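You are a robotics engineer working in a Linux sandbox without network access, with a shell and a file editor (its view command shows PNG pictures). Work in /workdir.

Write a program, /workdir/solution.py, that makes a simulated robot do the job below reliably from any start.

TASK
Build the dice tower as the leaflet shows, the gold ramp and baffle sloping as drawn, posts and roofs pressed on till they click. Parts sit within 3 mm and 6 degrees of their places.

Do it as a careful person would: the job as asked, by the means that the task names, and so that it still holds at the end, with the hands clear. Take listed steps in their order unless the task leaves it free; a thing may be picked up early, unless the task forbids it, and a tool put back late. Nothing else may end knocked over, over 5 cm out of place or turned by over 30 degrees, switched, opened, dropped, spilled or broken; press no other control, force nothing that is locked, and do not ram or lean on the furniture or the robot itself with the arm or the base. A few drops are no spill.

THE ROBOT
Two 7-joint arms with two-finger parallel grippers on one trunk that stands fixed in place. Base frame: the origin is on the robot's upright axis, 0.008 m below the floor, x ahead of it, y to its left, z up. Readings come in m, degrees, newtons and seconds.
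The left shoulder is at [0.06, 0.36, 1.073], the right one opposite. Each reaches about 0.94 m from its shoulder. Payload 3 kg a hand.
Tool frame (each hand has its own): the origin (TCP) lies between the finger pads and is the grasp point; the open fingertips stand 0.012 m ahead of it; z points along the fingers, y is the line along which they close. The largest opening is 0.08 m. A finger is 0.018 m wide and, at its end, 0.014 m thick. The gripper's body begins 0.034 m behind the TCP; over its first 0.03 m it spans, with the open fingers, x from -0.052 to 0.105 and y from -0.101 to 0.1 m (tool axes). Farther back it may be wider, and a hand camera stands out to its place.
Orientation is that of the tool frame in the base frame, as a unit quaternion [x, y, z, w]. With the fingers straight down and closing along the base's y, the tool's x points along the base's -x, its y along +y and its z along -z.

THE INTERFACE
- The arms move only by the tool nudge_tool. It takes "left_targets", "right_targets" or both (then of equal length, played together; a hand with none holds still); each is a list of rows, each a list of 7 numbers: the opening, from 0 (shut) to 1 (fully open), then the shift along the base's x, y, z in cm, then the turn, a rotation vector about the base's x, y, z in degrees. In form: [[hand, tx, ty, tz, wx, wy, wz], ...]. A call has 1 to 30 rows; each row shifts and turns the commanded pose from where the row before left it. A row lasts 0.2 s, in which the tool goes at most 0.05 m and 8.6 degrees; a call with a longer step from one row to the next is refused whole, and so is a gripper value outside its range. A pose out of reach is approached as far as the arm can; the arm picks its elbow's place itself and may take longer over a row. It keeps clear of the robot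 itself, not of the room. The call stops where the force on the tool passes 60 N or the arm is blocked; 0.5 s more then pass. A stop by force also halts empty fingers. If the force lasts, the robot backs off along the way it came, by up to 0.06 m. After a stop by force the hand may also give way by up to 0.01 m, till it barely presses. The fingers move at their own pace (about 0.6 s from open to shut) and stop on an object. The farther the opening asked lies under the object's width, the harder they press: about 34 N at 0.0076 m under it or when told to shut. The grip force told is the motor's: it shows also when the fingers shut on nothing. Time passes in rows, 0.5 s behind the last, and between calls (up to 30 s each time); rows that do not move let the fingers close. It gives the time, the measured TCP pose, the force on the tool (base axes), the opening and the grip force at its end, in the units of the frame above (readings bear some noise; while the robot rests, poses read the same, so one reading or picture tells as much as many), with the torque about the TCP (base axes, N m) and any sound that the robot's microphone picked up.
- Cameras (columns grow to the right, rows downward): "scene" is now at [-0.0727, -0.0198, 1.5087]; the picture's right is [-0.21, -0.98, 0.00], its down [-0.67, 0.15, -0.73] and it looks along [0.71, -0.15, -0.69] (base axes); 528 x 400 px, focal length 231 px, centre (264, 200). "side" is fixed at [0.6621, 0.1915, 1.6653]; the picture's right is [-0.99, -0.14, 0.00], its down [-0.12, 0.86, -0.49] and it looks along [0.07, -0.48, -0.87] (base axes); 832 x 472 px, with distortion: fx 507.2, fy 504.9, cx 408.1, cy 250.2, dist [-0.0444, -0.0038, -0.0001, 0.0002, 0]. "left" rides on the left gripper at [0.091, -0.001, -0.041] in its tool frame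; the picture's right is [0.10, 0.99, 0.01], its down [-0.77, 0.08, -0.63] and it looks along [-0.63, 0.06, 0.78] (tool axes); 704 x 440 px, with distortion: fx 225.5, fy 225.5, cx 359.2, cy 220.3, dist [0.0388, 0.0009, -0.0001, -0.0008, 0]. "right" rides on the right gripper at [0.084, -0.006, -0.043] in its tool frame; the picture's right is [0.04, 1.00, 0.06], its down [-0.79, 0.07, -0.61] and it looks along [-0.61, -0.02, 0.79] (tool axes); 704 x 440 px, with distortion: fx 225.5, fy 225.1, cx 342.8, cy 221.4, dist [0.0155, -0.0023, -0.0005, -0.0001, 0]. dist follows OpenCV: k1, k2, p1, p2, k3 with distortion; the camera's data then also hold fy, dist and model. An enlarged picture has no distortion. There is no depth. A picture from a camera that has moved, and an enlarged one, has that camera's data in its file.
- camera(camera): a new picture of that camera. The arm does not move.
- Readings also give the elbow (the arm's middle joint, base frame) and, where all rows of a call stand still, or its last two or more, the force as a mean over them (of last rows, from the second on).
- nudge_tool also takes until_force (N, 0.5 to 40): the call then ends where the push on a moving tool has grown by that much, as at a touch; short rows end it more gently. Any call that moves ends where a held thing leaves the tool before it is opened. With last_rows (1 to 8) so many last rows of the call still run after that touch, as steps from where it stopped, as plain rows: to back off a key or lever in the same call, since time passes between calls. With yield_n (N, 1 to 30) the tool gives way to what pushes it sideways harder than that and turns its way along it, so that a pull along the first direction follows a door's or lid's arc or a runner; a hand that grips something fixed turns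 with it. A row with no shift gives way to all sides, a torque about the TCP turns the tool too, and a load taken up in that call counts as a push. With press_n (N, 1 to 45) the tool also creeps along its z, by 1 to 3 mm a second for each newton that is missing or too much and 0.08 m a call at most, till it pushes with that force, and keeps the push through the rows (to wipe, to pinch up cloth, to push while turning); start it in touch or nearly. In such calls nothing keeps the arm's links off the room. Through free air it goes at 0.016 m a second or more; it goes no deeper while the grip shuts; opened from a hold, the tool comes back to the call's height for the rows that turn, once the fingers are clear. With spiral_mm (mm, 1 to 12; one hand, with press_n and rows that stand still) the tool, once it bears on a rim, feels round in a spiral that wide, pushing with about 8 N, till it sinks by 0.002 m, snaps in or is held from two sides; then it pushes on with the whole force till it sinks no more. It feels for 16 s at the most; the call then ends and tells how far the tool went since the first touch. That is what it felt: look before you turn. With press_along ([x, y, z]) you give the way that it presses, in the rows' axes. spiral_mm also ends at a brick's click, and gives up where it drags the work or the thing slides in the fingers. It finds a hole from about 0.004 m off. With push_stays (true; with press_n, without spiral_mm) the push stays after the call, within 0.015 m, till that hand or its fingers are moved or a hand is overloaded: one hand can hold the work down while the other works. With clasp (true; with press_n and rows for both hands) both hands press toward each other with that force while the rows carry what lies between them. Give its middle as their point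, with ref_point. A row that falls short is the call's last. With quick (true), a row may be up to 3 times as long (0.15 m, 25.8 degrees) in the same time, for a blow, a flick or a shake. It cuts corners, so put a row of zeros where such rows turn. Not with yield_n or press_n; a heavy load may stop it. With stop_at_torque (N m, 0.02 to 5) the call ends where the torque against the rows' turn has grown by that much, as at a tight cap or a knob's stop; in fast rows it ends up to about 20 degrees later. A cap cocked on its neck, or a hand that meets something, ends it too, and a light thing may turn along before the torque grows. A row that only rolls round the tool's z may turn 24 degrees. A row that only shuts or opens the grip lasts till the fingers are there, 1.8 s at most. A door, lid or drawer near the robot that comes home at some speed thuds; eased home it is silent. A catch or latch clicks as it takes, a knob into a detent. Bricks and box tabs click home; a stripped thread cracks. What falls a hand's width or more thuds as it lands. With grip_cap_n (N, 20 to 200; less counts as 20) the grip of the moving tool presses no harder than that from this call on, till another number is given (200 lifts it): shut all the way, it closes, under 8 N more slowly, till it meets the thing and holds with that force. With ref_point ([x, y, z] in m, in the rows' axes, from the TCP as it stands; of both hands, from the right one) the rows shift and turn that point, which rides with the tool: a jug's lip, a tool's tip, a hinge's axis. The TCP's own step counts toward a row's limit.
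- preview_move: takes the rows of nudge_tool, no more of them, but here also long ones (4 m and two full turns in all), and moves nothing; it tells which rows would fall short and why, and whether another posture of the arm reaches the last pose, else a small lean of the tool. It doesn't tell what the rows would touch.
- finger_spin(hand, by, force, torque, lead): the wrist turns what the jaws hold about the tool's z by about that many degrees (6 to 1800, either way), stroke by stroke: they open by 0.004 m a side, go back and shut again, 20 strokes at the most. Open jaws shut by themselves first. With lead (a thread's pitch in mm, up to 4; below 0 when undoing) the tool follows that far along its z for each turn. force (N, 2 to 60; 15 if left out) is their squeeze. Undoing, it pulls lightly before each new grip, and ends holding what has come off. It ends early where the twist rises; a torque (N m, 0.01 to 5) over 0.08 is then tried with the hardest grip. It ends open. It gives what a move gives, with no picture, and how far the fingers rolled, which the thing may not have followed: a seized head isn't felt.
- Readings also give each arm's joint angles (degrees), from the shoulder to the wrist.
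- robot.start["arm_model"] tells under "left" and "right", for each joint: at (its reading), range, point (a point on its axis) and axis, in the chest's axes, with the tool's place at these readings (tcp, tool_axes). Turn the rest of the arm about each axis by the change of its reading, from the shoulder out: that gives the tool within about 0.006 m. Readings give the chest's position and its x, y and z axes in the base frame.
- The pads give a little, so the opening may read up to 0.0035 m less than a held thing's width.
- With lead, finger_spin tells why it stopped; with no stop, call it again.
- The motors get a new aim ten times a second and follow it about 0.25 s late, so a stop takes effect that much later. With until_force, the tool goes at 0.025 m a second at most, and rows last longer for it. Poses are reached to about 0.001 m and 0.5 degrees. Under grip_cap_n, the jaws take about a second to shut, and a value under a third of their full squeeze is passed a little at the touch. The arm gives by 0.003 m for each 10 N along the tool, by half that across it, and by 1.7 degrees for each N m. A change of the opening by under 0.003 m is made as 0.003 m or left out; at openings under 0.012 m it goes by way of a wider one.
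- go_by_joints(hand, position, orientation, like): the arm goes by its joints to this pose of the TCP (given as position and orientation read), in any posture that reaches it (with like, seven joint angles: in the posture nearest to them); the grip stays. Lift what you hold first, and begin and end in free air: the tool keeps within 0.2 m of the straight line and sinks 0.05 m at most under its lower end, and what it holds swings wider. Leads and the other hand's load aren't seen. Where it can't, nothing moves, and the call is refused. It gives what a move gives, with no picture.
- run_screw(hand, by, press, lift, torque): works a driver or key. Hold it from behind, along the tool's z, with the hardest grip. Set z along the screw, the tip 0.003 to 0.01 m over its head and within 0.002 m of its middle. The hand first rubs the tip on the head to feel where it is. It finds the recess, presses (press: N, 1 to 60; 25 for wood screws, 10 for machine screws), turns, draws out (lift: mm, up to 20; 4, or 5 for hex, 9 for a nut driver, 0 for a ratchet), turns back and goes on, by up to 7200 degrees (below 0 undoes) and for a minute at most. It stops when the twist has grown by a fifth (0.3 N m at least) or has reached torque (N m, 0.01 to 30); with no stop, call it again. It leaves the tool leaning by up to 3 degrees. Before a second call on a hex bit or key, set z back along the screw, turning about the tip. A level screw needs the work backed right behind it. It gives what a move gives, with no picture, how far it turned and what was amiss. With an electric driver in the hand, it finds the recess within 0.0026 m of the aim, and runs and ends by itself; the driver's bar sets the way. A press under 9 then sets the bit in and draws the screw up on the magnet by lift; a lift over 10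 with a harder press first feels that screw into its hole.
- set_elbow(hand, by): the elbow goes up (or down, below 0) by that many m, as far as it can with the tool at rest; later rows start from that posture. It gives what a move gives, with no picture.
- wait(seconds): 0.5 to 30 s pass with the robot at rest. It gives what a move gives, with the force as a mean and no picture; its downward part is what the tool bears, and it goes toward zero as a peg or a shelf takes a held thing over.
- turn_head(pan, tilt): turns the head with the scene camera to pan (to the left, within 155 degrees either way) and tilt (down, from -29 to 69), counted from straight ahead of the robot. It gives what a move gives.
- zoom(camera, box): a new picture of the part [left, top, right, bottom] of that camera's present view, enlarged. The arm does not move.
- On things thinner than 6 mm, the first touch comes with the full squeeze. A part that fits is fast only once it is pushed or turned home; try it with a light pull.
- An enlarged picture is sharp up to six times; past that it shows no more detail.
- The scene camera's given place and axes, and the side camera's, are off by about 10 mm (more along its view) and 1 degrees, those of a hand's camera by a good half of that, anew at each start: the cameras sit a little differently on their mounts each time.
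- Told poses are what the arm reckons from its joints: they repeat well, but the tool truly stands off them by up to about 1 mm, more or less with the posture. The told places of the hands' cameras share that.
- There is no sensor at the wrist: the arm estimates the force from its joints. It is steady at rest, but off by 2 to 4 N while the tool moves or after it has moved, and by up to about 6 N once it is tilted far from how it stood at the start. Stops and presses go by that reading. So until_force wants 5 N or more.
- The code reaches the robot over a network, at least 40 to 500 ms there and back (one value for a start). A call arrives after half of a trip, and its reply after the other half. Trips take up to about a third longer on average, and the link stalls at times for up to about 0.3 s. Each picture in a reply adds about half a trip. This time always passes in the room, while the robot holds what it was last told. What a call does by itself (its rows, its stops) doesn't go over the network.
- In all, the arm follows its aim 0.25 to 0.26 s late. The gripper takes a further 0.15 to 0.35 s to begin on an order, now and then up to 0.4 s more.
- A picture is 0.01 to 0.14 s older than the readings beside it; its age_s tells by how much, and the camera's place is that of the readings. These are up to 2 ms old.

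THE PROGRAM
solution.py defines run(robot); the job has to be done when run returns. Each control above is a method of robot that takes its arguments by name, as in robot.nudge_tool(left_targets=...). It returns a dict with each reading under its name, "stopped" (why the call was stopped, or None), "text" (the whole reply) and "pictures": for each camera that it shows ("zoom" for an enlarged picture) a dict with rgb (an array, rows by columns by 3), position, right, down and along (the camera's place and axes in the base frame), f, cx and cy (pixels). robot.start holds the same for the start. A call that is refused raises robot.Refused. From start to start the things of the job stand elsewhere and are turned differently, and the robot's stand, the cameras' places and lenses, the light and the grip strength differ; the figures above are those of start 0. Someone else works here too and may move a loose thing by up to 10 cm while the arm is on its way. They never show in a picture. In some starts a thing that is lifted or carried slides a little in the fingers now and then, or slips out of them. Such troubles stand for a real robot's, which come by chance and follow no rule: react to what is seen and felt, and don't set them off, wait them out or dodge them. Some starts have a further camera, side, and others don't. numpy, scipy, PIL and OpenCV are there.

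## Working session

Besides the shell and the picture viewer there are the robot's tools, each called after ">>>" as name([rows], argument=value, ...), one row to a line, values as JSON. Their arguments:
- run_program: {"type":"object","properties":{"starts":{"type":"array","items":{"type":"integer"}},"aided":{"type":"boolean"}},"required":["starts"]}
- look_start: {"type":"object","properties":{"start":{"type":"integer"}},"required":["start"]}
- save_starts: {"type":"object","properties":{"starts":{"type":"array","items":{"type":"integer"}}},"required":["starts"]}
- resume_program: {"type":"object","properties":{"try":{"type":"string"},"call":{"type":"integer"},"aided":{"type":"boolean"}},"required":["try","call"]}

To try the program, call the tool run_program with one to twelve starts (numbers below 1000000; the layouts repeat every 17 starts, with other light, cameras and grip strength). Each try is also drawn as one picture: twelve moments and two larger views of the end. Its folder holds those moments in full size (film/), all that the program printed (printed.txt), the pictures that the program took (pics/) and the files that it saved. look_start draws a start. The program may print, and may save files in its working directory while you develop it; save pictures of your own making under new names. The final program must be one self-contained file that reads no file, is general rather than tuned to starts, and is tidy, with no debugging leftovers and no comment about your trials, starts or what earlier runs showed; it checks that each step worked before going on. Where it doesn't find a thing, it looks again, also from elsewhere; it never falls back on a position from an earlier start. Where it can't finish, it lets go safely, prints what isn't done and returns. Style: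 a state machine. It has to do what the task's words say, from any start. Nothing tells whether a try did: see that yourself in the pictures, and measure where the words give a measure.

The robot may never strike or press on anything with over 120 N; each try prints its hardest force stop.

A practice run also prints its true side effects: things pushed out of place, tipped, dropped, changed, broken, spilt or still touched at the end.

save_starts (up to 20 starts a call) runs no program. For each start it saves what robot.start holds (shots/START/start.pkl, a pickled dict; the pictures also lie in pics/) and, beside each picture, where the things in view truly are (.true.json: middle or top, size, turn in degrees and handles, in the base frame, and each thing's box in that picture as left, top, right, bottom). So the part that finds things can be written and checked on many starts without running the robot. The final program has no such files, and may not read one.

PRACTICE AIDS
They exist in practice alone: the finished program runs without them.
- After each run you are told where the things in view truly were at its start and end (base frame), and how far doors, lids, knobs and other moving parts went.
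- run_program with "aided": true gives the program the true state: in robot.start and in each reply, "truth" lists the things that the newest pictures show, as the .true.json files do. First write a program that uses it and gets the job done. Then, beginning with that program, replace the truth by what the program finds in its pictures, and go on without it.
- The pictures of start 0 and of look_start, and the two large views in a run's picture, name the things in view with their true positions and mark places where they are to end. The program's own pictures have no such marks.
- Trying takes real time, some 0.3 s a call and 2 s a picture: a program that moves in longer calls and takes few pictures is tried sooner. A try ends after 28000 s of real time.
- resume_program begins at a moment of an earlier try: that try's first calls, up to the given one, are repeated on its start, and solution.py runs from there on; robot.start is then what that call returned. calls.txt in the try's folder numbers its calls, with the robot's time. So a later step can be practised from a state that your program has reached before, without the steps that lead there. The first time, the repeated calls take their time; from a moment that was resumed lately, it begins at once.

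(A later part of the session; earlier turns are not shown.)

```bash
cd /workdir && cat src/30_vision.py src/40_arm.py
```

```text
# ------------------------------------------------------------------ vision

SLANTS = 12
# For each colour: its hue, how far the hue may be off, and its least saturation.
COLOURS = {'red': (2, 16, 0.45), 'warm': (42, 28, 0.2), 'green': (135, 45, 0.2), 'blue': (222, 28, 0.25)}


class View:
    """An enlarged picture, with the camera's pose and the (shape, pose) pairs that ride before it."""

    def __init__(self, picture, pose, blockers=(), white=1.0):
        self.pose, self.blockers, self.white = pose, list(blockers), white
        self.focal = float(picture['f'])
        self.centre = np.array([picture['cx'], picture['cy']]) - 0.5
        self.image = cv2.GaussianBlur(np.asarray(picture['rgb'], np.float32), (0, 0), 0.9)
        self.size = np.array(self.image.shape[1::-1])
        dx = cv2.Sobel(self.image, cv2.CV_32F, 1, 0) / 8
        dy = cv2.Sobel(self.image, cv2.CV_32F, 0, 1) / 8
        steepness = np.sqrt((dx * dx + dy * dy).sum(2))
        unclipped = self.image.max(2) < 250
        self.faintest = max(1.5, 3.0 * float(np.median(steepness[unclipped]))) if unclipped.any() else 1.5
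        self.gaps = self._gaps_to_edges(dx, dy)

    def _gaps_to_edges(self, dx, dy):
        """For each slant, the distance in quarter pixels to the nearest edge of about that slant."""
        edges = cv2.Canny((dx * 64).astype(np.int16), (dy * 64).astype(np.int16),
                          50 * self.faintest, 100 * self.faintest, L2gradient=True) > 0
        across = 0.5 * np.arctan2(2 * (dx * dy).sum(2), (dx * dx - dy * dy).sum(2)) * SLANTS / np.pi
        gaps = []
        for slant in range(SLANTS):
            alike = edges & (abs(wrap(across - slant, SLANTS)) < 1)
            gap = cv2.distanceTransform((~alike).astype(np.uint8), cv2.DIST_L2, 3)
            gaps.append((np.minimum(gap, 63) * 4).astype(np.uint8))
        return np.array(gaps)

    @property
    def eye(self):
        return place_of(self.pose)

    def flatten(self, points):
        """Pixels of points that are given in the camera's frame."""
        return self.centre + self.focal * points[..., :2] / np.maximum(points[..., 2:], 1.0)

    def project(self, points):
        return self.flatten(carry(inverse(self.pose), points))

    def shows(self, pixels, margin=3):
        return ((pixels >= margin) & (pixels <= self.size - 1 - margin)).all(-1)

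    def on_level(self, pixels, z):
        """Where the rays through these pixels meet the level z."""
        flat = (np.asarray(pixels, float) - self.centre) / self.focal
        rays = np.concatenate([flat, np.ones_like(flat[..., :1])], -1) @ self.pose[:3, :3].T
        return self.eye + rays * (z - self.eye[2]) / np.minimum(rays[..., 2:], -1e-3)

    def sample(self, pixels, image=None):
        grid = np.asarray(pixels, np.float32).reshape(len(pixels), -1, 2)
        image = self.image if image is None else image
        values = cv2.remap(image, grid, None, cv2.INTER_LINEAR, borderMode=cv2.BORDER_REPLICATE)
        return values.reshape(np.shape(pixels)[:-1] + image.shape[2:])

    def coloured(self, colour):
        middle, width, least = COLOURS[colour]
        hue, saturation, value = cv2.split(cv2.cvtColor(self.image / np.float32(self.white), cv2.COLOR_RGB2HSV))
        mask = (abs(wrap(hue - middle)) < width) & (saturation > least) & (value > 20)
        return cv2.morphologyEx(mask.astype(np.uint8), cv2.MORPH_OPEN, np.ones((3, 3))) > 0

    def stencil(self, colour):
        """This view with nothing but the outlines of a colour in it."""
        cx, cy = self.centre + 0.5
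        picture = {'f': self.focal, 'cx': cx, 'cy': cy, 'rgb': 100 * np.dstack([self.coloured(colour)] * 3)}
        return View(picture, self.pose, self.blockers)

    def covered(self, pairs, grow=0):
        """The pixels that these (shape, pose) pairs cover, widened by so many."""
        mask = np.zeros(self.image.shape[:2], np.uint8)
        for shape, pose in pairs:
            for solid in shape.solids:
                seen = carry(inverse(self.pose) @ pose, solid)
                if seen[:, 2].min() > 10:
                    cv2.fillConvexPoly(mask, cv2.convexHull(self.flatten(seen).round().astype(np.int32)), 1)
        return cv2.dilate(mask, np.ones((2 * int(grow) + 1,) * 2)) > 0

    def per_mm(self, point):
        return self.focal / max(carry(inverse(self.pose), point)[2], 20.0)

    def closeness(self, to_camera, points, tangents, tolerance):
        """For a stack of poses, how well the edge points fall on edges, from 0 to 1."""
        pixels, normals = pixels_and_normals(self, to_camera, points, tangents)
        slant = np.round(np.arctan2(normals[..., 1], normals[..., 0]) * SLANTS / np.pi).astype(int) % SLANTS
        cell = np.clip(pixels.round().astype(int), 0, self.size - 1)
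        gap = self.gaps[slant, cell[..., 1], cell[..., 0]] / 4
        return (np.maximum(1 - gap / tolerance, 0) * self.shows(pixels)).mean(-1)

    def edges_near(self, pixels, normals, reach):
        """The offset along each normal to the likeliest edge, and whether there is one."""
        steps = np.arange(-np.ceil(reach) - 2, np.ceil(reach) + 2.5)
        line = pixels[:, None] + steps[:, None] * normals[:, None]
        aside = normals[:, None, ::-1] * [-1.5, 1.5]
        profile = (self.sample(line - aside) + self.sample(line) + self.sample(line + aside)) / 3
        slope = length(profile[:, 2:] - profile[:, :-2]) / 2
        before, peak, after = slope[:, :-2], slope[:, 1:-1], slope[:, 2:]
        offsets = steps[2:-2] + 0.5 * (before - after) / np.minimum(before - 2 * peak + after, -1e-6)
        likely = (peak >= before) & (peak > after) & (peak > self.faintest) & (abs(offsets) <= reach)
        merit = np.where(likely, peak / (peak + 4 * self.faintest) * np.exp(-(offsets / reach) ** 2), 0)
        rows, best = np.arange(len(pixels)), merit.argmax(1)
        found = merit[rows, best] > 0
        return np.where(found, offsets[rows, best], 0), found


def visible_edges(shape, pose, view, others=()):
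    """The indices of the edge points that the view shows, with other (shape, pose) pairs about."""
    eye = carry(inverse(pose), view.eye)
    sight = unit(eye - shape.points)
    a, b = (sight * shape.face_a).sum(1), (sight * shape.face_b).sum(1)
    facing = np.where(shape.smooth, a * b < 0, np.maximum(a, b) > 0.05) | shape.drawn
    chosen = np.flatnonzero(facing & view.shows(view.project(carry(pose, shape.points))))
    chosen = chosen[~shape.hides(shape.points[chosen], eye, -0.1)]
    for other, other_pose in [*others, *view.blockers]:
        back = inverse(other_pose)
        chosen = chosen[~other.hides(carry(back @ pose, shape.points[chosen]), carry(back, view.eye), 0.4)]
    return chosen


def edges_of(pairs, view, others=(), most=700):
    """Points and tangents of the visible edges of several (shape, pose) pairs, in the base frame."""
    points, tangents = [], []
    for k, (shape, pose) in enumerate(pairs):
        chosen = visible_edges(shape, pose, view, [*pairs[:k], *pairs[k + 1:], *others])
        points.append(carry(pose, shape.points[chosen]))
        tangents.append(shape.tangents[chosen] @ pose[:3, :3].T)
    points, tangents = np.vstack(points), np.vstack(tangents)
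    some = np.linspace(0, len(points) - 1, min(len(points), most)).astype(int)
    return points[some], tangents[some]


def pixels_and_normals(view, to_camera, points, tangents):
    """Where edge points appear, and the edges' normals there; to_camera may be a stack of poses."""
    pixels = view.flatten(carry(to_camera, points))
    along = unit(view.flatten(carry(to_camera, points + 0.2 * tangents)) - pixels)
    return pixels, along[..., ::-1] * [-1, 1]


def adjust(sightings, spread, reaches):
    """Least squares on edges. A sighting is (view, points, tangents, to_camera(values)).

    The values start at zero and are held to it by their spread. Returns them,
    and for each sighting which of its points lie on an edge in the end.
    """
    spread = np.asarray(spread, float)
    free = np.flatnonzero(spread > 0)
    values = np.zeros(len(spread))
    for reach in reaches:
        slopes, errors, weights, matched = [], [], [], []
        for view, points, tangents, to_camera in sightings:
            now = to_camera(values)
            pixels, normals = pixels_and_normals(view, now, points, tangents)
            per_mm = view.focal / max(carry(now, points)[:, 2].mean(), 20.0)
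            span = max(2.0, reach * per_mm)
            offsets, found = view.edges_near(pixels, normals, span)
            moved = [view.flatten(carry(to_camera(values + 0.01 * np.eye(len(values))[k]), points)) for k in free]
            slopes.append(np.array([((m - pixels) * normals).sum(1) * 100 for m in moved]).T / span)
            errors.append(offsets / span)
            weights.append(found)
            matched.append(found & (abs(offsets) < max(1.2, 0.3 * per_mm)))
        slopes, errors, found = np.vstack(slopes), np.concatenate(errors), np.concatenate(weights)
        step = np.zeros(len(free))
        for width in (0.8, 0.5, 0.35, 0.3):
            weight = 4.0 * found / (1 + ((errors - slopes @ step) / width) ** 2) ** 2
            step = np.linalg.solve((slopes.T * weight) @ slopes + np.diag(spread[free] ** -2.0),
                                   (slopes.T * weight) @ errors - values[free] / spread[free] ** 2)
        values[free] += step
    return values, matched


def all_moved(change, pairs):
    return [(shape, change @ pose) for shape, pose in pairs]


def refit(pairs, views, others, frame, spread, reaches=(2.0, 1.4, 1.0, 0.6, 0.4)):
    """Fits a rigid group by small shifts and turns in a frame.

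    Returns the change of its poses and the share of its edges that was found.
    """
    def change(values):
        return frame @ moved(values) @ inverse(frame)

    sightings = [(view, *edges_of(pairs, view, others), lambda values, view=view: inverse(view.pose) @ change(values))
                 for view in views]
    sightings = [sighting for sighting in sightings if len(sighting[1]) >= 12]
    if not sightings:
        return np.eye(4), 0.0
    values, matched = adjust(sightings, spread, reaches)
    return change(values), float(np.concatenate(matched).mean())


def presence(pair, views, others):
    """The share of a thing's visible edges that the views show, give or take a little play."""
    return refit([pair], views, others, pair[1], (0.4, 0.4, 0.4, 0.6, 0.6, 0.3), (1.5, 1.0, 0.7))[1]


def least_presence(pairs, views, others):
    return min(presence(pair, views, [*pairs[:k], *pairs[k + 1:], *others]) for k, pair in enumerate(pairs))


def sweep(pairs, views, others, pivot, twists, shifts, tolerance, keep):
    """Tries a group at each twist about the pivot with each shift; returns the best distinct changes."""
    found, drawn_at = [], None
    for twist in twists:
        turned = shift(*pivot) @ twist @ shift(*-pivot)
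        if drawn_at is None or length(turn_between(drawn_at, turned)) > 17:
            drawn_at = turned
            seen = [(view, *edges_of(all_moved(turned, pairs), view, others, 120)) for view in views]
        stack = np.repeat([turned], len(shifts), 0)
        stack[:, :3, 3] += shifts
        scores = np.zeros(len(shifts))
        for view, points, tangents in seen:
            if len(points) >= 12:
                scores += view.closeness(inverse(view.pose) @ stack @ inverse(drawn_at), points, tangents,
                                         max(2.0, tolerance * view.per_mm(pivot)))
        found += [(scores[k], stack[k]) for k in np.argsort(-scores)[:12]]
    best = []
    probe = pivot + 25 * np.vstack([np.eye(3), -np.eye(3)])
    for _, change in sorted(found, key=lambda entry: -entry[0]):
        if all(length(carry(change, probe) - carry(other, probe)).max() > 2 * tolerance for other in best):
            best.append(change)
        if len(best) == keep:
            break
    return best


def fits(pairs, views, others, frame, spread, guesses, reaches=(3.0, 2.0, 1.4, 1.0, 0.6, 0.4)):
    """Refits a group from each guessed change; returns the changes with their shares of edges, the best first."""
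    results = []
    for guess in guesses:
        change, share = refit(all_moved(guess, pairs), views, others, guess @ frame, spread, reaches)
        results.append((change @ guess, share))
    return sorted(results, key=lambda result: -result[1])


# ---------------------------------------------------------------- the arms

UPPER_ARM, FOREARM, FOREARM_KINK = 326.6, 392.8, 12.1
WRIST_BACK, WRIST_ASIDE = 207.0, 88.0
FULLY_OPEN = 80.0
TOUCH_N = 8


def pad_solids():
    """A finger's pad with its crossed grooves; its face is at y = 0."""
    angles = np.radians(np.arange(0, 91, 15))
    arc = list(zip(4.35 + 4.4 * np.cos(angles), 7.1 + 4.4 * np.sin(angles)))
    half = [prism([(0, -6), (8.75, -6), (0, 11.5)] + arc, 1.5, 9.5),
            hull(box(0, 8.75, 1.5, 1.5, -6, 2.8), box(2.3, 8.75, 0, 0, -6, 0.5)),
            hull(prism([(0, 11.5), (8.75, 2.8), (0, 2.8)] + arc, 1.5, 1.5),
                 prism([(2.3, 11.5), (8.75, 5.1), (2.3, 5.1)] + arc, 0, 0))]
    return half + [solid * [-1, 1, 1] for solid in half]


PAD = Shape(pad_solids(), spacing=0.8)
LINK = Shape([hull(box(-9, 9, 7.5, 14, -6, -6), box(-10.5, 10.5, 17, 26, -22, -22)),
              box(-10.5, 10.5, 11, 26, -34, -22)], spacing=3)
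FINGER = Shape([hull(box(-9, 9, 0, 14, -6, 9), box(-6, 6, 0, 14, 12, 12))] + LINK.solids, spacing=3)
BODY = Shape([hull(box(-19, 19, -101, 101, -34, -34), box(-23, 23, -103, 103, -60, -60),
                   box(-30, 30, -104, 104, -155, -110)),
              box(-52, -22, -20, 20, -102, -62), box(75, 130, -26, 26, -82, -37),
              hull(box(28, 36, -8, 8, -120, -105), box(85, 92, -14, 14, -75, -60)),
              hull(ring(46, -110, sides=12), ring(46, -200, sides=12))], spacing=4)
BODY_SKIN = np.vstack([BODY.points, surface(BODY.solids, 6)])
ROUND_HINGE = ring(54, 0)[:, :2]
WRIST_SKIN = surface([hull(box(-48, 0, -52, 52, -82, 52), prism(ROUND_HINGE + [WRIST_ASIDE, 0], -56, 56))], 12)
FOREARM_SKIN = surface([hull(prism(ROUND_HINGE, -125, 125), box(-300, -300, -58, 58, -58, 58))], 14)


def fingers_at(tool, opening, shape=FINGER):
    return [(shape, tool @ turn(z=side) @ shift(y=opening / 2)) for side in (0, 180)]


@functools.lru_cache(maxsize=None)
def hand_skin(opening):
    skin = np.vstack([FINGER.points, surface(FINGER.solids, 4)])
    return np.vstack([BODY_SKIN] + [carry(pose, skin) for _, pose in fingers_at(np.eye(4), opening)])


def lowest_spot(attitude):
    """Where shut fingers in this attitude touch a level face, from the tool's origin."""
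    corners = np.vstack([carry(pose, PAD.corners) for _, pose in fingers_at(attitude, 0, PAD)])
    lowest = corners[:, 2].min()
    return np.r_[corners[corners[:, 2] < lowest + 0.5, :2].mean(0), lowest]


def camera_pose(picture):
    right = unit(np.asarray(picture['right'], float))
    return frame_of(1000 * np.asarray(picture['position']), right, unit(np.cross(picture['along'], right)))


class Trouble(Exception):
    """A step did not work out."""


class Arm:
    """One arm with its hand and camera. Moves are reckoned from the measured pose."""

    def __init__(self, robot, side):
        self.robot, self.side, self.reply = robot, side, robot.start
        self.outward = 1 if side == 'left' else -1
        self.shoulder = 1000 * np.add(robot.start['chest position'], robot.start['arm_model'][side]['point'][0])
        self.lens = robot.start['pictures'][side]
        self.mount = inverse(self.pose) @ camera_pose(self.lens)
        self.mount_error = np.eye(4)
        self.white = np.ones(3)
        self.opening = FULLY_OPEN
        self.clicked = False

    def reading(self, name):
        return np.asarray(self.reply[f'{self.side}_{name}'], float)

    @property
    def pose(self):
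        pose = shift(*1000 * self.reading('position'))
        pose[:3, :3] = Rotation.from_quat(self.reading('orientation')).as_matrix()
        return pose

    @property
    def width(self):
        return 1000 * float(self.reading('width'))

    def station(self, ahead, outward):
        """An upright hand at about the shoulder's height."""
        return shift(*self.shoulder + [ahead, outward * self.outward, -10]) @ DOWN

    def bearing(self, point):
        return float(np.degrees(np.arctan2(point[1] - self.shoulder[1], point[0] - self.shoulder[0])))

    def posture(self, tools):
        """With the elbow up: the wrist's and the forearm's frames, and how far the arm is stretched."""
        along = tools[..., :3, 2]
        flange = tools[..., :3, 3] - WRIST_BACK * along
        wrist = flange + WRIST_ASIDE * unit(self.shoulder - flange)
        for _ in range(2):
            out = wrist - self.shoulder
            stretch = length(out)
            bend = np.arccos(np.clip((FOREARM ** 2 + stretch ** 2 - UPPER_ARM ** 2) / (2 * FOREARM * stretch), -1, 1))
            slope = (np.arcsin(out[..., 2] / stretch) - bend - np.radians(FOREARM_KINK))[..., None]
            forearm = unit(out * [1, 1, 0]) * np.cos(slope) + [0, 0, 1] * np.sin(slope)
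            back = unit(along * dot(forearm, along)[..., None] - forearm)
            wrist = flange + WRIST_ASIDE * back
        hinge = np.cross(along, back)
        return frame_of(flange, back, hinge), frame_of(wrist, forearm, hinge), length(wrist - self.shoulder)

    def roll(self, tools, wrist):
        """The last joint's angle from the middle of its range."""
        back, aside = (dot(wrist[..., :3, k], tools[..., :3, 0]) for k in (0, 1))
        return wrap(45 * self.outward - np.degrees(np.arctan2(aside, back)))

    def strain(self, tools):
        """How awkward poses are for the arm; infinite where they are out of reach."""
        wrist, forearm, stretch = self.posture(tools)
        roll = self.roll(tools, wrist)
        lean = np.degrees(np.arccos(np.clip(-tools[..., 2, 2], -1, 1)))
        possible = ((300 < stretch) & (stretch < 715) & (abs(roll) < 155) & (lean < 62)
                    & (dot(forearm[..., :3, 0], tools[..., :3, 2]) < 0.97))
        effort = (np.maximum(stretch - 660, 0) / 40) ** 3 + (roll / 145) ** 8 + (lean / 20) ** 2
        return np.where(possible, effort, np.inf)

    def between(self, start, goal, step, degrees=7.5):
        """Poses from start to goal, turning the way round that the last joint allows."""
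        leans, yaws = [], []
        for pose in (start, goal):
            leans.append(unit(np.cross([0, 0, -1], pose[:3, 2])) * tilt_of(pose @ DOWN))
            yaws.append(yaw_of(turn(*-leans[-1]) @ pose @ DOWN))
        about = [self.roll(pose, self.posture(pose)[0]) + self.bearing(place_of(pose)) for pose in (start, goal)]
        spin = wrap(yaws[1] - yaws[0] - about[1] + about[0]) + about[1] - about[0]
        way, tip = place_of(goal) - place_of(start), leans[1] - leans[0]
        count = int(np.ceil(max(length(way) / step, (abs(spin) + length(tip)) / degrees, 1)))
        return [shift(*place_of(start) + share * way) @ turn(*leans[0] + share * tip) @ turn(z=yaws[0] + share * spin)
                @ DOWN for share in np.arange(1, count + 1) / count]

    def follow(self, poses, **options):
        """Moves through the poses, a row each. Returns whether it got through without a stop."""
        rows = [np.r_[self.opening / FULLY_OPEN, (place_of(b) - place_of(a)) / 10, turn_between(a, b)].tolist()
                for a, b in zip([self.pose] + poses, poses)]
        for first in range(0, len(rows), 30):
            self.reply = self.robot.nudge_tool(**{f'{self.side}_targets': rows[first:first + 30]}, **options)
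            heard = [line for line in self.reply['text'].splitlines() if line.startswith('heard')]
            self.clicked |= any('snap' in line or 'click' in line for line in heard)
            if self.reply['stopped']:
                return False
        return True

    def glide(self, goal, step=12, **options):
        return self.follow(self.between(self.pose, goal, step), **options)

    def rise(self, height, step=12, **options):
        return self.glide(shift(z=height) @ self.pose, step, **options)

    def set_fingers(self, opening):
        self.opening = min(opening, FULLY_OPEN)
        self.follow([self.pose] * 3)

    def look(self, points=None, margin=12.0):
        """An enlarged picture round these points, or the camera's whole view."""
        size = np.array(self.lens['rgb'].shape[1::-1], float) - 0.1
        middle, extent = size / 2, size
        if points is not None:
            seen = carry(inverse(self.pose @ self.mount @ self.mount_error), np.reshape(points, (-1, 3)))
            per_mm = self.lens['f'] / np.maximum(seen[:, 2:], 20)
            pixels = seen[:, :2] * per_mm + [self.lens['cx'], self.lens['cy']]
            low, high = (pixels - margin * per_mm).min(0).clip(0, size), (pixels + margin * per_mm).max(0).clip(0, size)
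            middle, extent = (low + high) / 2, size * np.clip(((high - low) / size).max(), 1 / 6, 1)
        corner = np.clip(middle - extent / 2, 0, size - extent)
        self.reply = {**self.reply, **self.robot.zoom(camera=self.side, box=np.r_[corner, corner + extent].tolist())}
        picture = self.reply['pictures']['zoom']
        return View(picture, camera_pose(picture) @ self.mount_error, fingers_at(self.pose, self.width), self.white)
```

```bash
cd /workdir && cat src/50_table.py && sed -n 1,250p src/60_scout.py
```

```text
# --------------------------------------------------------------- the table

HEADROOM = 25.0


@dataclass(eq=False)
class Thing:
    kind: Kind
    pose: np.ndarray
    seat: Seat = None
    rack: 'Thing' = None

    @property
    def corners(self):
        return carry(self.pose, self.kind.shape.corners)

    @property
    def middle(self):
        return carry(self.pose, self.kind.shape.middle)


def pairs_of(things):
    return [(thing.kind.shape, thing.pose) for thing in things]


def corners_of(things):
    return np.vstack([thing.corners for thing in things])


class Table:
    """What is known of the table top. The front's frame lies on the near edge, with x inward."""

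    def __init__(self, kit, courtyard_pose):
        self.kit = kit
        self.level = courtyard_pose[2, 3] - PLINTH * kit.scale
        self.courtyard = Thing(kit.courtyard, courtyard_pose)
        self.things = [self.courtyard]
        self.front = None

    def copy(self):
        twin = copy.copy(self)
        twin.things = [copy.copy(thing) for thing in self.things]
        twin.courtyard = twin.things[0]
        return twin

    def all_but(self, *some):
        return [thing for thing in self.things if thing not in some]

    def loose(self, *kinds):
        return [thing for thing in self.things if thing.kind in kinds and not thing.seat]

    @property
    def tower(self):
        return [self.courtyard] + [thing for thing in self.things if thing.seat]

    def group(self, thing):
        """What stands together with a thing, the tower or a rack with its stock; the base comes first."""
        base = thing.rack or thing
        return self.tower if thing in self.tower else [base] + [each for each in self.things if each.rack is base]

    @property
    def ceiling(self):
        """The height over which a hand meets nothing."""
        tallest = max(thing.corners[:, 2].max() for thing in self.tower)
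        return max(tallest, self.level + 136 * self.kit.scale) + HEADROOM

    def put_courtyard(self, pose):
        for thing in self.tower:
            thing.pose = pose @ thing.seat.pose if thing.seat else pose

    def open_seats(self):
        """The empty seats of the leaflet's first unfinished step."""
        taken = [thing.seat for thing in self.things]
        steps = ([seat for seat in step if seat not in taken] for step in self.kit.steps)
        return next((step for step in steps if step), [])


class Terrain:
    """A height map of some things, with a cell for each square millimetre."""
    ORIGIN, CELLS = np.array([200, -1150]), np.array([1000, 2300])
    MARGINS = (1, 3, 6)

    def __init__(self, things, level):
        self.level = level
        self.heights = np.zeros(self.CELLS, np.uint8)
        solids = [carry(thing.pose, solid) for thing in things for solid in thing.kind.shape.solids]
        for solid in sorted(solids, key=lambda corners: corners[:, 2].max()):
            eighths = (8 * (solid[:, :2] - self.ORIGIN))[:, ::-1].round().astype(np.int32)
            height = int(np.clip(np.ceil(solid[:, 2].max() - level), 1, 255))
            cv2.fillConvexPoly(self.heights, cv2.convexHull(eighths), height, shift=3)
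        self.widened = [cv2.dilate(self.heights, np.ones((2 * margin + 1,) * 2)) for margin in self.MARGINS]

    def cells(self, points):
        x, y = (np.clip((points[..., k] + (0.5 - self.ORIGIN[k])).astype(int), 0, self.CELLS[k] - 1) for k in (0, 1))
        return x * self.CELLS[1] + y

    def sunk(self, points):
        """For each margin, how deep the deepest of the points lies in something."""
        cells, over = self.cells(points), points[..., 2] - self.level
        return np.stack([(layer.take(cells) - over).max(-1) for layer in self.widened], -1)

    def rises(self, arm, tools, opening):
        """For each margin, how much higher the hand has to be to keep it."""
        wrist, forearm, _ = arm.posture(tools)
        hand = self.sunk(carry(tools, hand_skin(round(opening)))) + [1, 1.5, 2]
        links = np.maximum(self.sunk(carry(wrist, WRIST_SKIN)), self.sunk(carry(forearm, FOREARM_SKIN)))
        return np.maximum(hand, links[..., -1:] + [5, 15, 30]).clip(0)

    def distances(self):
        """The layer of distances to the nearest thing."""
        return cv2.distanceTransform((self.heights == 0).astype(np.uint8), cv2.DIST_L2, 5)


# ----------------------------------------------------------- finding things

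ON_TABLE = (4, 4, 0.2, 0, 0, 4)
ALL_YAWS = [turn(z=yaw) for yaw in range(0, 360, 6)]


def flat_shifts(reach, step):
    return grid(span(reach, step), span(reach, step), [0])


def small_yaws(reach, step):
    return [turn(z=yaw) for yaw in span(reach, step)]


def patches(mask, bridge=0):
    """The pixels of each patch in a mask, the largest first; gaps of up to bridge pixels don't part them."""
    joined = cv2.dilate(mask.astype(np.uint8), np.ones((int(bridge) + 1,) * 2))
    count, labels = cv2.connectedComponents(joined)
    found = [np.argwhere(mask & (labels == label))[:, ::-1] for label in range(1, count)]
    return sorted((pixels for pixels in found if len(pixels) > 20), key=len, reverse=True)


def area_of(points):
    return cv2.contourArea(cv2.convexHull(points[:, :2].astype(np.float32)))


def colour_match(things, view, others):
    """How much of the first thing's outline its colour fills, and how much of a band round them all."""
    kind, per_mm = things[0].kind, view.per_mm(things[0].middle)
    colour = view.coloured(kind.colour)
    free = ~view.covered(others + view.blockers + pairs_of(things[1:]), 2 * per_mm)
    free &= colour | ~(view.coloured('blue') | view.coloured('red'))
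    whole = view.covered([(kind.painted, things[0].pose)])
    band = view.covered(pairs_of(things), 7 * per_mm) & ~view.covered(pairs_of(things), 2 * per_mm)
    return ((colour & whole & free).sum() / max((whole & free).sum(), 0.12 * whole.sum(), 1),
            (colour & band & free).sum() / max((band & free).sum(), 1))


class Crew:
    """Both arms, of which one works at a time, and what their cameras find out about the table."""

    def __init__(self, robot):
        self.arms = [Arm(robot, 'right'), Arm(robot, 'left')]
        self.out = set(self.arms)
        self.table = None
        self.pad_sightings = {}

    def cruising(self, tool, load=()):
        """The tool's pose raised or lowered till it and its load, given in its frame, just clear everything."""
        lowest = carry(tool, np.vstack([BODY.corners, FINGER.corners, *load]))[:, 2].min()
        return shift(z=self.table.ceiling - lowest) @ tool if self.table else tool

    def travel(self, arm, goal, load=()):
        """Clears the other arm away, then goes up, across and down to the goal."""
        for other in self.out - {arm}:
            self.park(other)
        self.out.add(arm)
        return self._go_over(arm, goal, load)

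    def park(self, arm):
        self._go_over(arm, arm.station(370, 110))
        self.out.discard(arm)

    def _go_over(self, arm, goal, load=()):
        start = arm.pose
        height = max(self.cruising(pose, load)[2, 3] for pose in [start] + arm.between(start, goal, 200))
        up, over = (shift(z=max(height - pose[2, 3], 0)) @ pose for pose in (start, goal))
        step = 28 if len(load) else 45
        return arm.follow(arm.between(start, up, step) + [up] + arm.between(up, over, step) + [over]
                          + arm.between(over, goal, 12) + [goal])

    def vantage(self, arm, point, heading=0, distance=290, slants=(18, 34)):
        """A pose from which the arm's camera sees the point, with the hand turned by heading; or None."""
        terrain = Terrain(self.table.things, self.table.level)
        for lean, slant in itertools.product((0, 15, 30), slants):
            attitude = turn(z=arm.bearing(point)) @ turn(y=-lean) @ turn(z=heading) @ DOWN
            seen_at = place_of(arm.mount) + carry(turn(y=-slant), [0, 0, distance])
            tool = shift(*point - carry(attitude, seen_at)) @ attitude
            tool = max(tool, self.cruising(tool), key=lambda pose: pose[2, 3])
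            if arm.strain(tool) < np.inf and not terrain.rises(arm, tool, FULLY_OPEN).any():
                return tool
        return None

    def nearest_arm(self, point):
        return min(self.arms, key=lambda arm: length(point - arm.shoulder) + 60 * (arm not in self.out))

    def views_of(self, corners, headings, arm=None, margin=15, **how):
        middle = (corners.min(0) + corners.max(0)) / 2
        arm = arm or self.nearest_arm(middle)
        poses = [self.vantage(arm, middle, heading, **how) for heading in headings]
        return [arm.look(corners, margin) for pose in poses if pose is not None and self.travel(arm, pose)]

    def overviews(self, near=None):
        """Yields arms and their whole views from station to station, first round and second."""
        right, left = self.arms
        for ahead, offsets in ((530, (-260, -20, 210)), (640, (-330, -130, 110)), (450, (-330, -130, 110))):
            stations = [(arm, arm.station(ahead, offset)) for arm in (right, left) for offset in offsets]
            if near is not None:
                stations.sort(key=lambda station: abs(station[1][1, 3] - near[1]))
            for arm, pose in stations:
                self.travel(arm, pose)
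                yield arm, arm.look()

    def calibrate(self, arm):
        """Learns how the camera sits on the hand from the finger pads, and its tint from the table."""
        for ahead, outward in ((580, -130), (520, -200), (640, -40)):
            self.travel(arm, arm.station(ahead, outward))
            arm.mount_error = np.eye(4)
            sightings = []
            for opening in (14, 46, FULLY_OPEN):
                arm.set_fingers(opening)
                pads = fingers_at(arm.pose, arm.width, PAD)
                view = arm.look([carry(pose, PAD.corners) for _, pose in pads], 14)
                view.blockers = fingers_at(arm.pose, arm.width, LINK)
                sightings.append((view, *edges_of(pads, view, most=300), inverse(view.pose)))
            tries = np.array([shift(*offset) for offset in grid(span(16, 1), span(16, 1), span(18, 3))])
            scores = sum(view.closeness(tries @ told, points[::3], tangents[::3], 1.5 * view.focal / 100)
                         for view, points, tangents, told in sightings)
            arm.mount_error = inverse(tries[scores.argmax()])
            self.pad_sightings[arm] = sightings
            values, matched = adjust(self._pads_seen(arm), (3, 3, 3, 0.2, 0.2, 0.5), (1.5, 1.2, 0.8, 0.5, 0.3, 0.3))
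            arm.mount_error = arm.mount_error @ moved(values)
            if np.concatenate(matched).mean() > 0.55:
                image = arm.look().image
                pixels = image[:len(image) // 2].reshape(-1, 3)
                pixels = pixels[(pixels.min(1) > 0.7 * pixels.max(1)) & (pixels.min(1) > 30) & (pixels.max(1) < 250)]
                if len(pixels):
                    arm.white = np.median(pixels / pixels.mean(1, keepdims=True), axis=0)
                return
        raise Trouble(f'the {arm.side} camera does not make out its fingers')

    def _pads_seen(self, arm):
        return [(view, points, tangents, lambda values, told=told: inverse(arm.mount_error @ moved(values)) @ told)
                for view, points, tangents, told in self.pad_sightings[arm]]

    def find_courtyard(self):
        """Finds the courtyard by its lawn, and from it the table's height and the kit's size."""
        kit = Kit(0.96)
        for arm, wide in self.overviews():
            for pixels in patches(wide.coloured('green'))[:3]:
                pose, eye = self._courtyard_at(kit, arm, wide, pixels)
                if pose is not None and self._measure_courtyard(kit, arm, pose, eye):
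                    return
        raise Trouble('the courtyard is nowhere to be seen')

    @staticmethod
    def _courtyard_at(kit, arm, wide, pixels):
        below = 100 * np.sqrt(7300 / max(area_of(wide.on_level(pixels, wide.eye[2] - 100)), 1))
        lawn = wide.on_level(pixels, wide.eye[2] - below).mean(0)
        if not 220 < below < 600 or length((lawn - arm.shoulder)[:2]) > 900:
            return None, None
        view = arm.look(lawn, 140)
        found = []
        for farther in (0.92, 1.0, 1.08):
            pivot = view.eye + farther * (lawn - view.eye)
            pose = shift(*pivot + np.multiply([98, 0, 10], kit.scale))
            pairs = [(kit.courtyard.shape, pose)]
            guesses = sweep(pairs, [view], (), pivot, ALL_YAWS, flat_shifts(15, 3), 5, 2)
            change, share = fits(pairs, [view], (), pose, (15, 15, 15, 0, 0, 5), guesses, (6, 5, 4, 3, 2, 1.5, 1))[0]
            found.append((share, change @ pose))
        share, pose = max(found, key=lambda fit: fit[0])
        return (pose, view.eye) if share > 0.4 else (None, None)

    def _measure_courtyard(self, kit, arm, pose, eye):
        """One view leaves size and distance open; views from all round settle both, and the camera's tilt."""
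        def placed(values):
            return shift(*values[6:9]) @ rough @ turn(z=values[9]) @ swell(np.zeros(3), 1 + values[10] / 100)

        self.table = Table(kit, pose)
        plinth = carry(pose, box(-90, 56, -56, 56, 0, 0))
        views = self.views_of(plinth, np.array([85, 0, -90, -180]) * arm.outward, arm, 25, slants=(24, 36))
        if len(views) < 3:
            return False
        seen = [(view, *edges_of([(kit.courtyard.shape, pose)], view)) for view in views]
        tries = np.array([swell(eye, factor) for factor in 1 + span(0.14, 0.003)])
        scores = sum(view.closeness(inverse(view.pose) @ tries, points, tangents, 3 * view.per_mm(place_of(pose)))
                     for view, points, tangents in seen)
        rough = tries[scores.argmax()] @ pose
        sightings = [(view, points, tangents,
                      lambda values, view=view: inverse(view.pose @ moved(values)) @ placed(values) @ inverse(pose))
                     for view, points, tangents in seen]
        values, matched = adjust(sightings + self._pads_seen(arm), (2, 2, 2, 0.5, 0.5, 0.5, 5, 5, 5, 3, 2),
                                 (4, 3, 2.5, 2, 1.5, 1, 0.7, 0.5, 0.5))
        if np.concatenate(matched[:len(views)]).mean() < 0.4:
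            return False
        arm.mount_error = arm.mount_error @ moved(values)
        final = placed(values)
        self.table = Table(Kit(kit.scale * final[2, 2]), shift(*place_of(final)) @ turn(z=yaw_of(final)))
        return True

    def find_leaflet(self):
        """The leaflet's card stands behind the parts, and the hands have to keep clear of it."""
        table, leaflet = self.table, self.table.kit.leaflet
        foot = np.r_[table.courtyard.middle[:2] + [220, 0], table.level]
        views, found = [], []
        for _, wide in itertools.islice(self.overviews(near=foot), 5):
            views = views[-1:] + [wide]
            for size in 1.01 + span(0.09, 0.03) if len(views) > 1 else ():
                pose = swell(foot, size) @ shift(*foot)
                pairs = [(leaflet.shape, pose)]
                guesses = sweep(pairs, views, (), foot, small_yaws(36, 3), grid(span(200, 10), span(300, 10), [0]), 10, 2)
                change, share = fits(pairs, views, (), pose, (20, 20, 0, 0, 0, 5), guesses, (16, 12, 9, 7, 5, 4))[0]
                found.append((share, change @ pose))
            share, pose = max(found, key=lambda fit: fit[0], default=(0, None))
            if share > 0.55:
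                break
        if share > 0.3:
            table.things.append(Thing(leaflet, pose))

    def stocked(self, kind, pose):
        """A thing of this kind, and what stands in it if it is a rack."""
        kit = self.table.kit
        stock = {kit.post_rack: kit.post, kit.wall_rack: kit.plain}.get(kind)
        base = Thing(kind, pose)
        return [base] + [Thing(stock, pose @ shift(x * kit.scale, 0, SLOT_FLOOR * kit.scale), rack=base)
                         for x in (SLOTS if stock else ())]

    def hunt(self, wanted, near=None):
        """Looks from station to station till a thing of each wanted kind is added to the table's."""
        wanted = list(wanted)
        for arm, wide in self.overviews(near):
            self.spot(wanted, arm, wide)
            if not wanted:
                return
        raise Trouble('not found: ' + ', '.join(kind.name for kind in wanted))

    def spot(self, wanted, arm, wide):
        """Tries the wanted kinds on each coloured patch that no known thing accounts for."""
        table = self.table
        per_mm = wide.focal / (wide.eye[2] - table.level)
        for colour in dict.fromkeys(kind.colour for kind in wanted):
            unknown = wide.coloured(colour)
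            while kinds := [kind for kind in dict.fromkeys(wanted) if kind.colour == colour]:
                unknown &= ~wide.covered(pairs_of(table.things) + wide.blockers, 4 * per_mm)
                pixels = next(iter(patches(unknown, 0 if colour == 'red' else 8 * per_mm)), None)
                if pixels is None:
                    break
                things = self._identify(kinds, arm, wide.on_level(pixels, table.level + 10))
                if things:
                    table.things += things
                    wanted.remove(things[0].kind)
                else:
                    unknown[pixels[:, 1], pixels[:, 0]] = False

    def _identify(self, kinds, arm, ground):
        """The things of the first of these kinds that this patch of ground turns out to be."""
        middle, area = ground.mean(0), area_of(ground)
        kinds = [kind for kind in kinds if max(150, 0.2 * area_of(kind.shape.corners)) < area < 150000]
```

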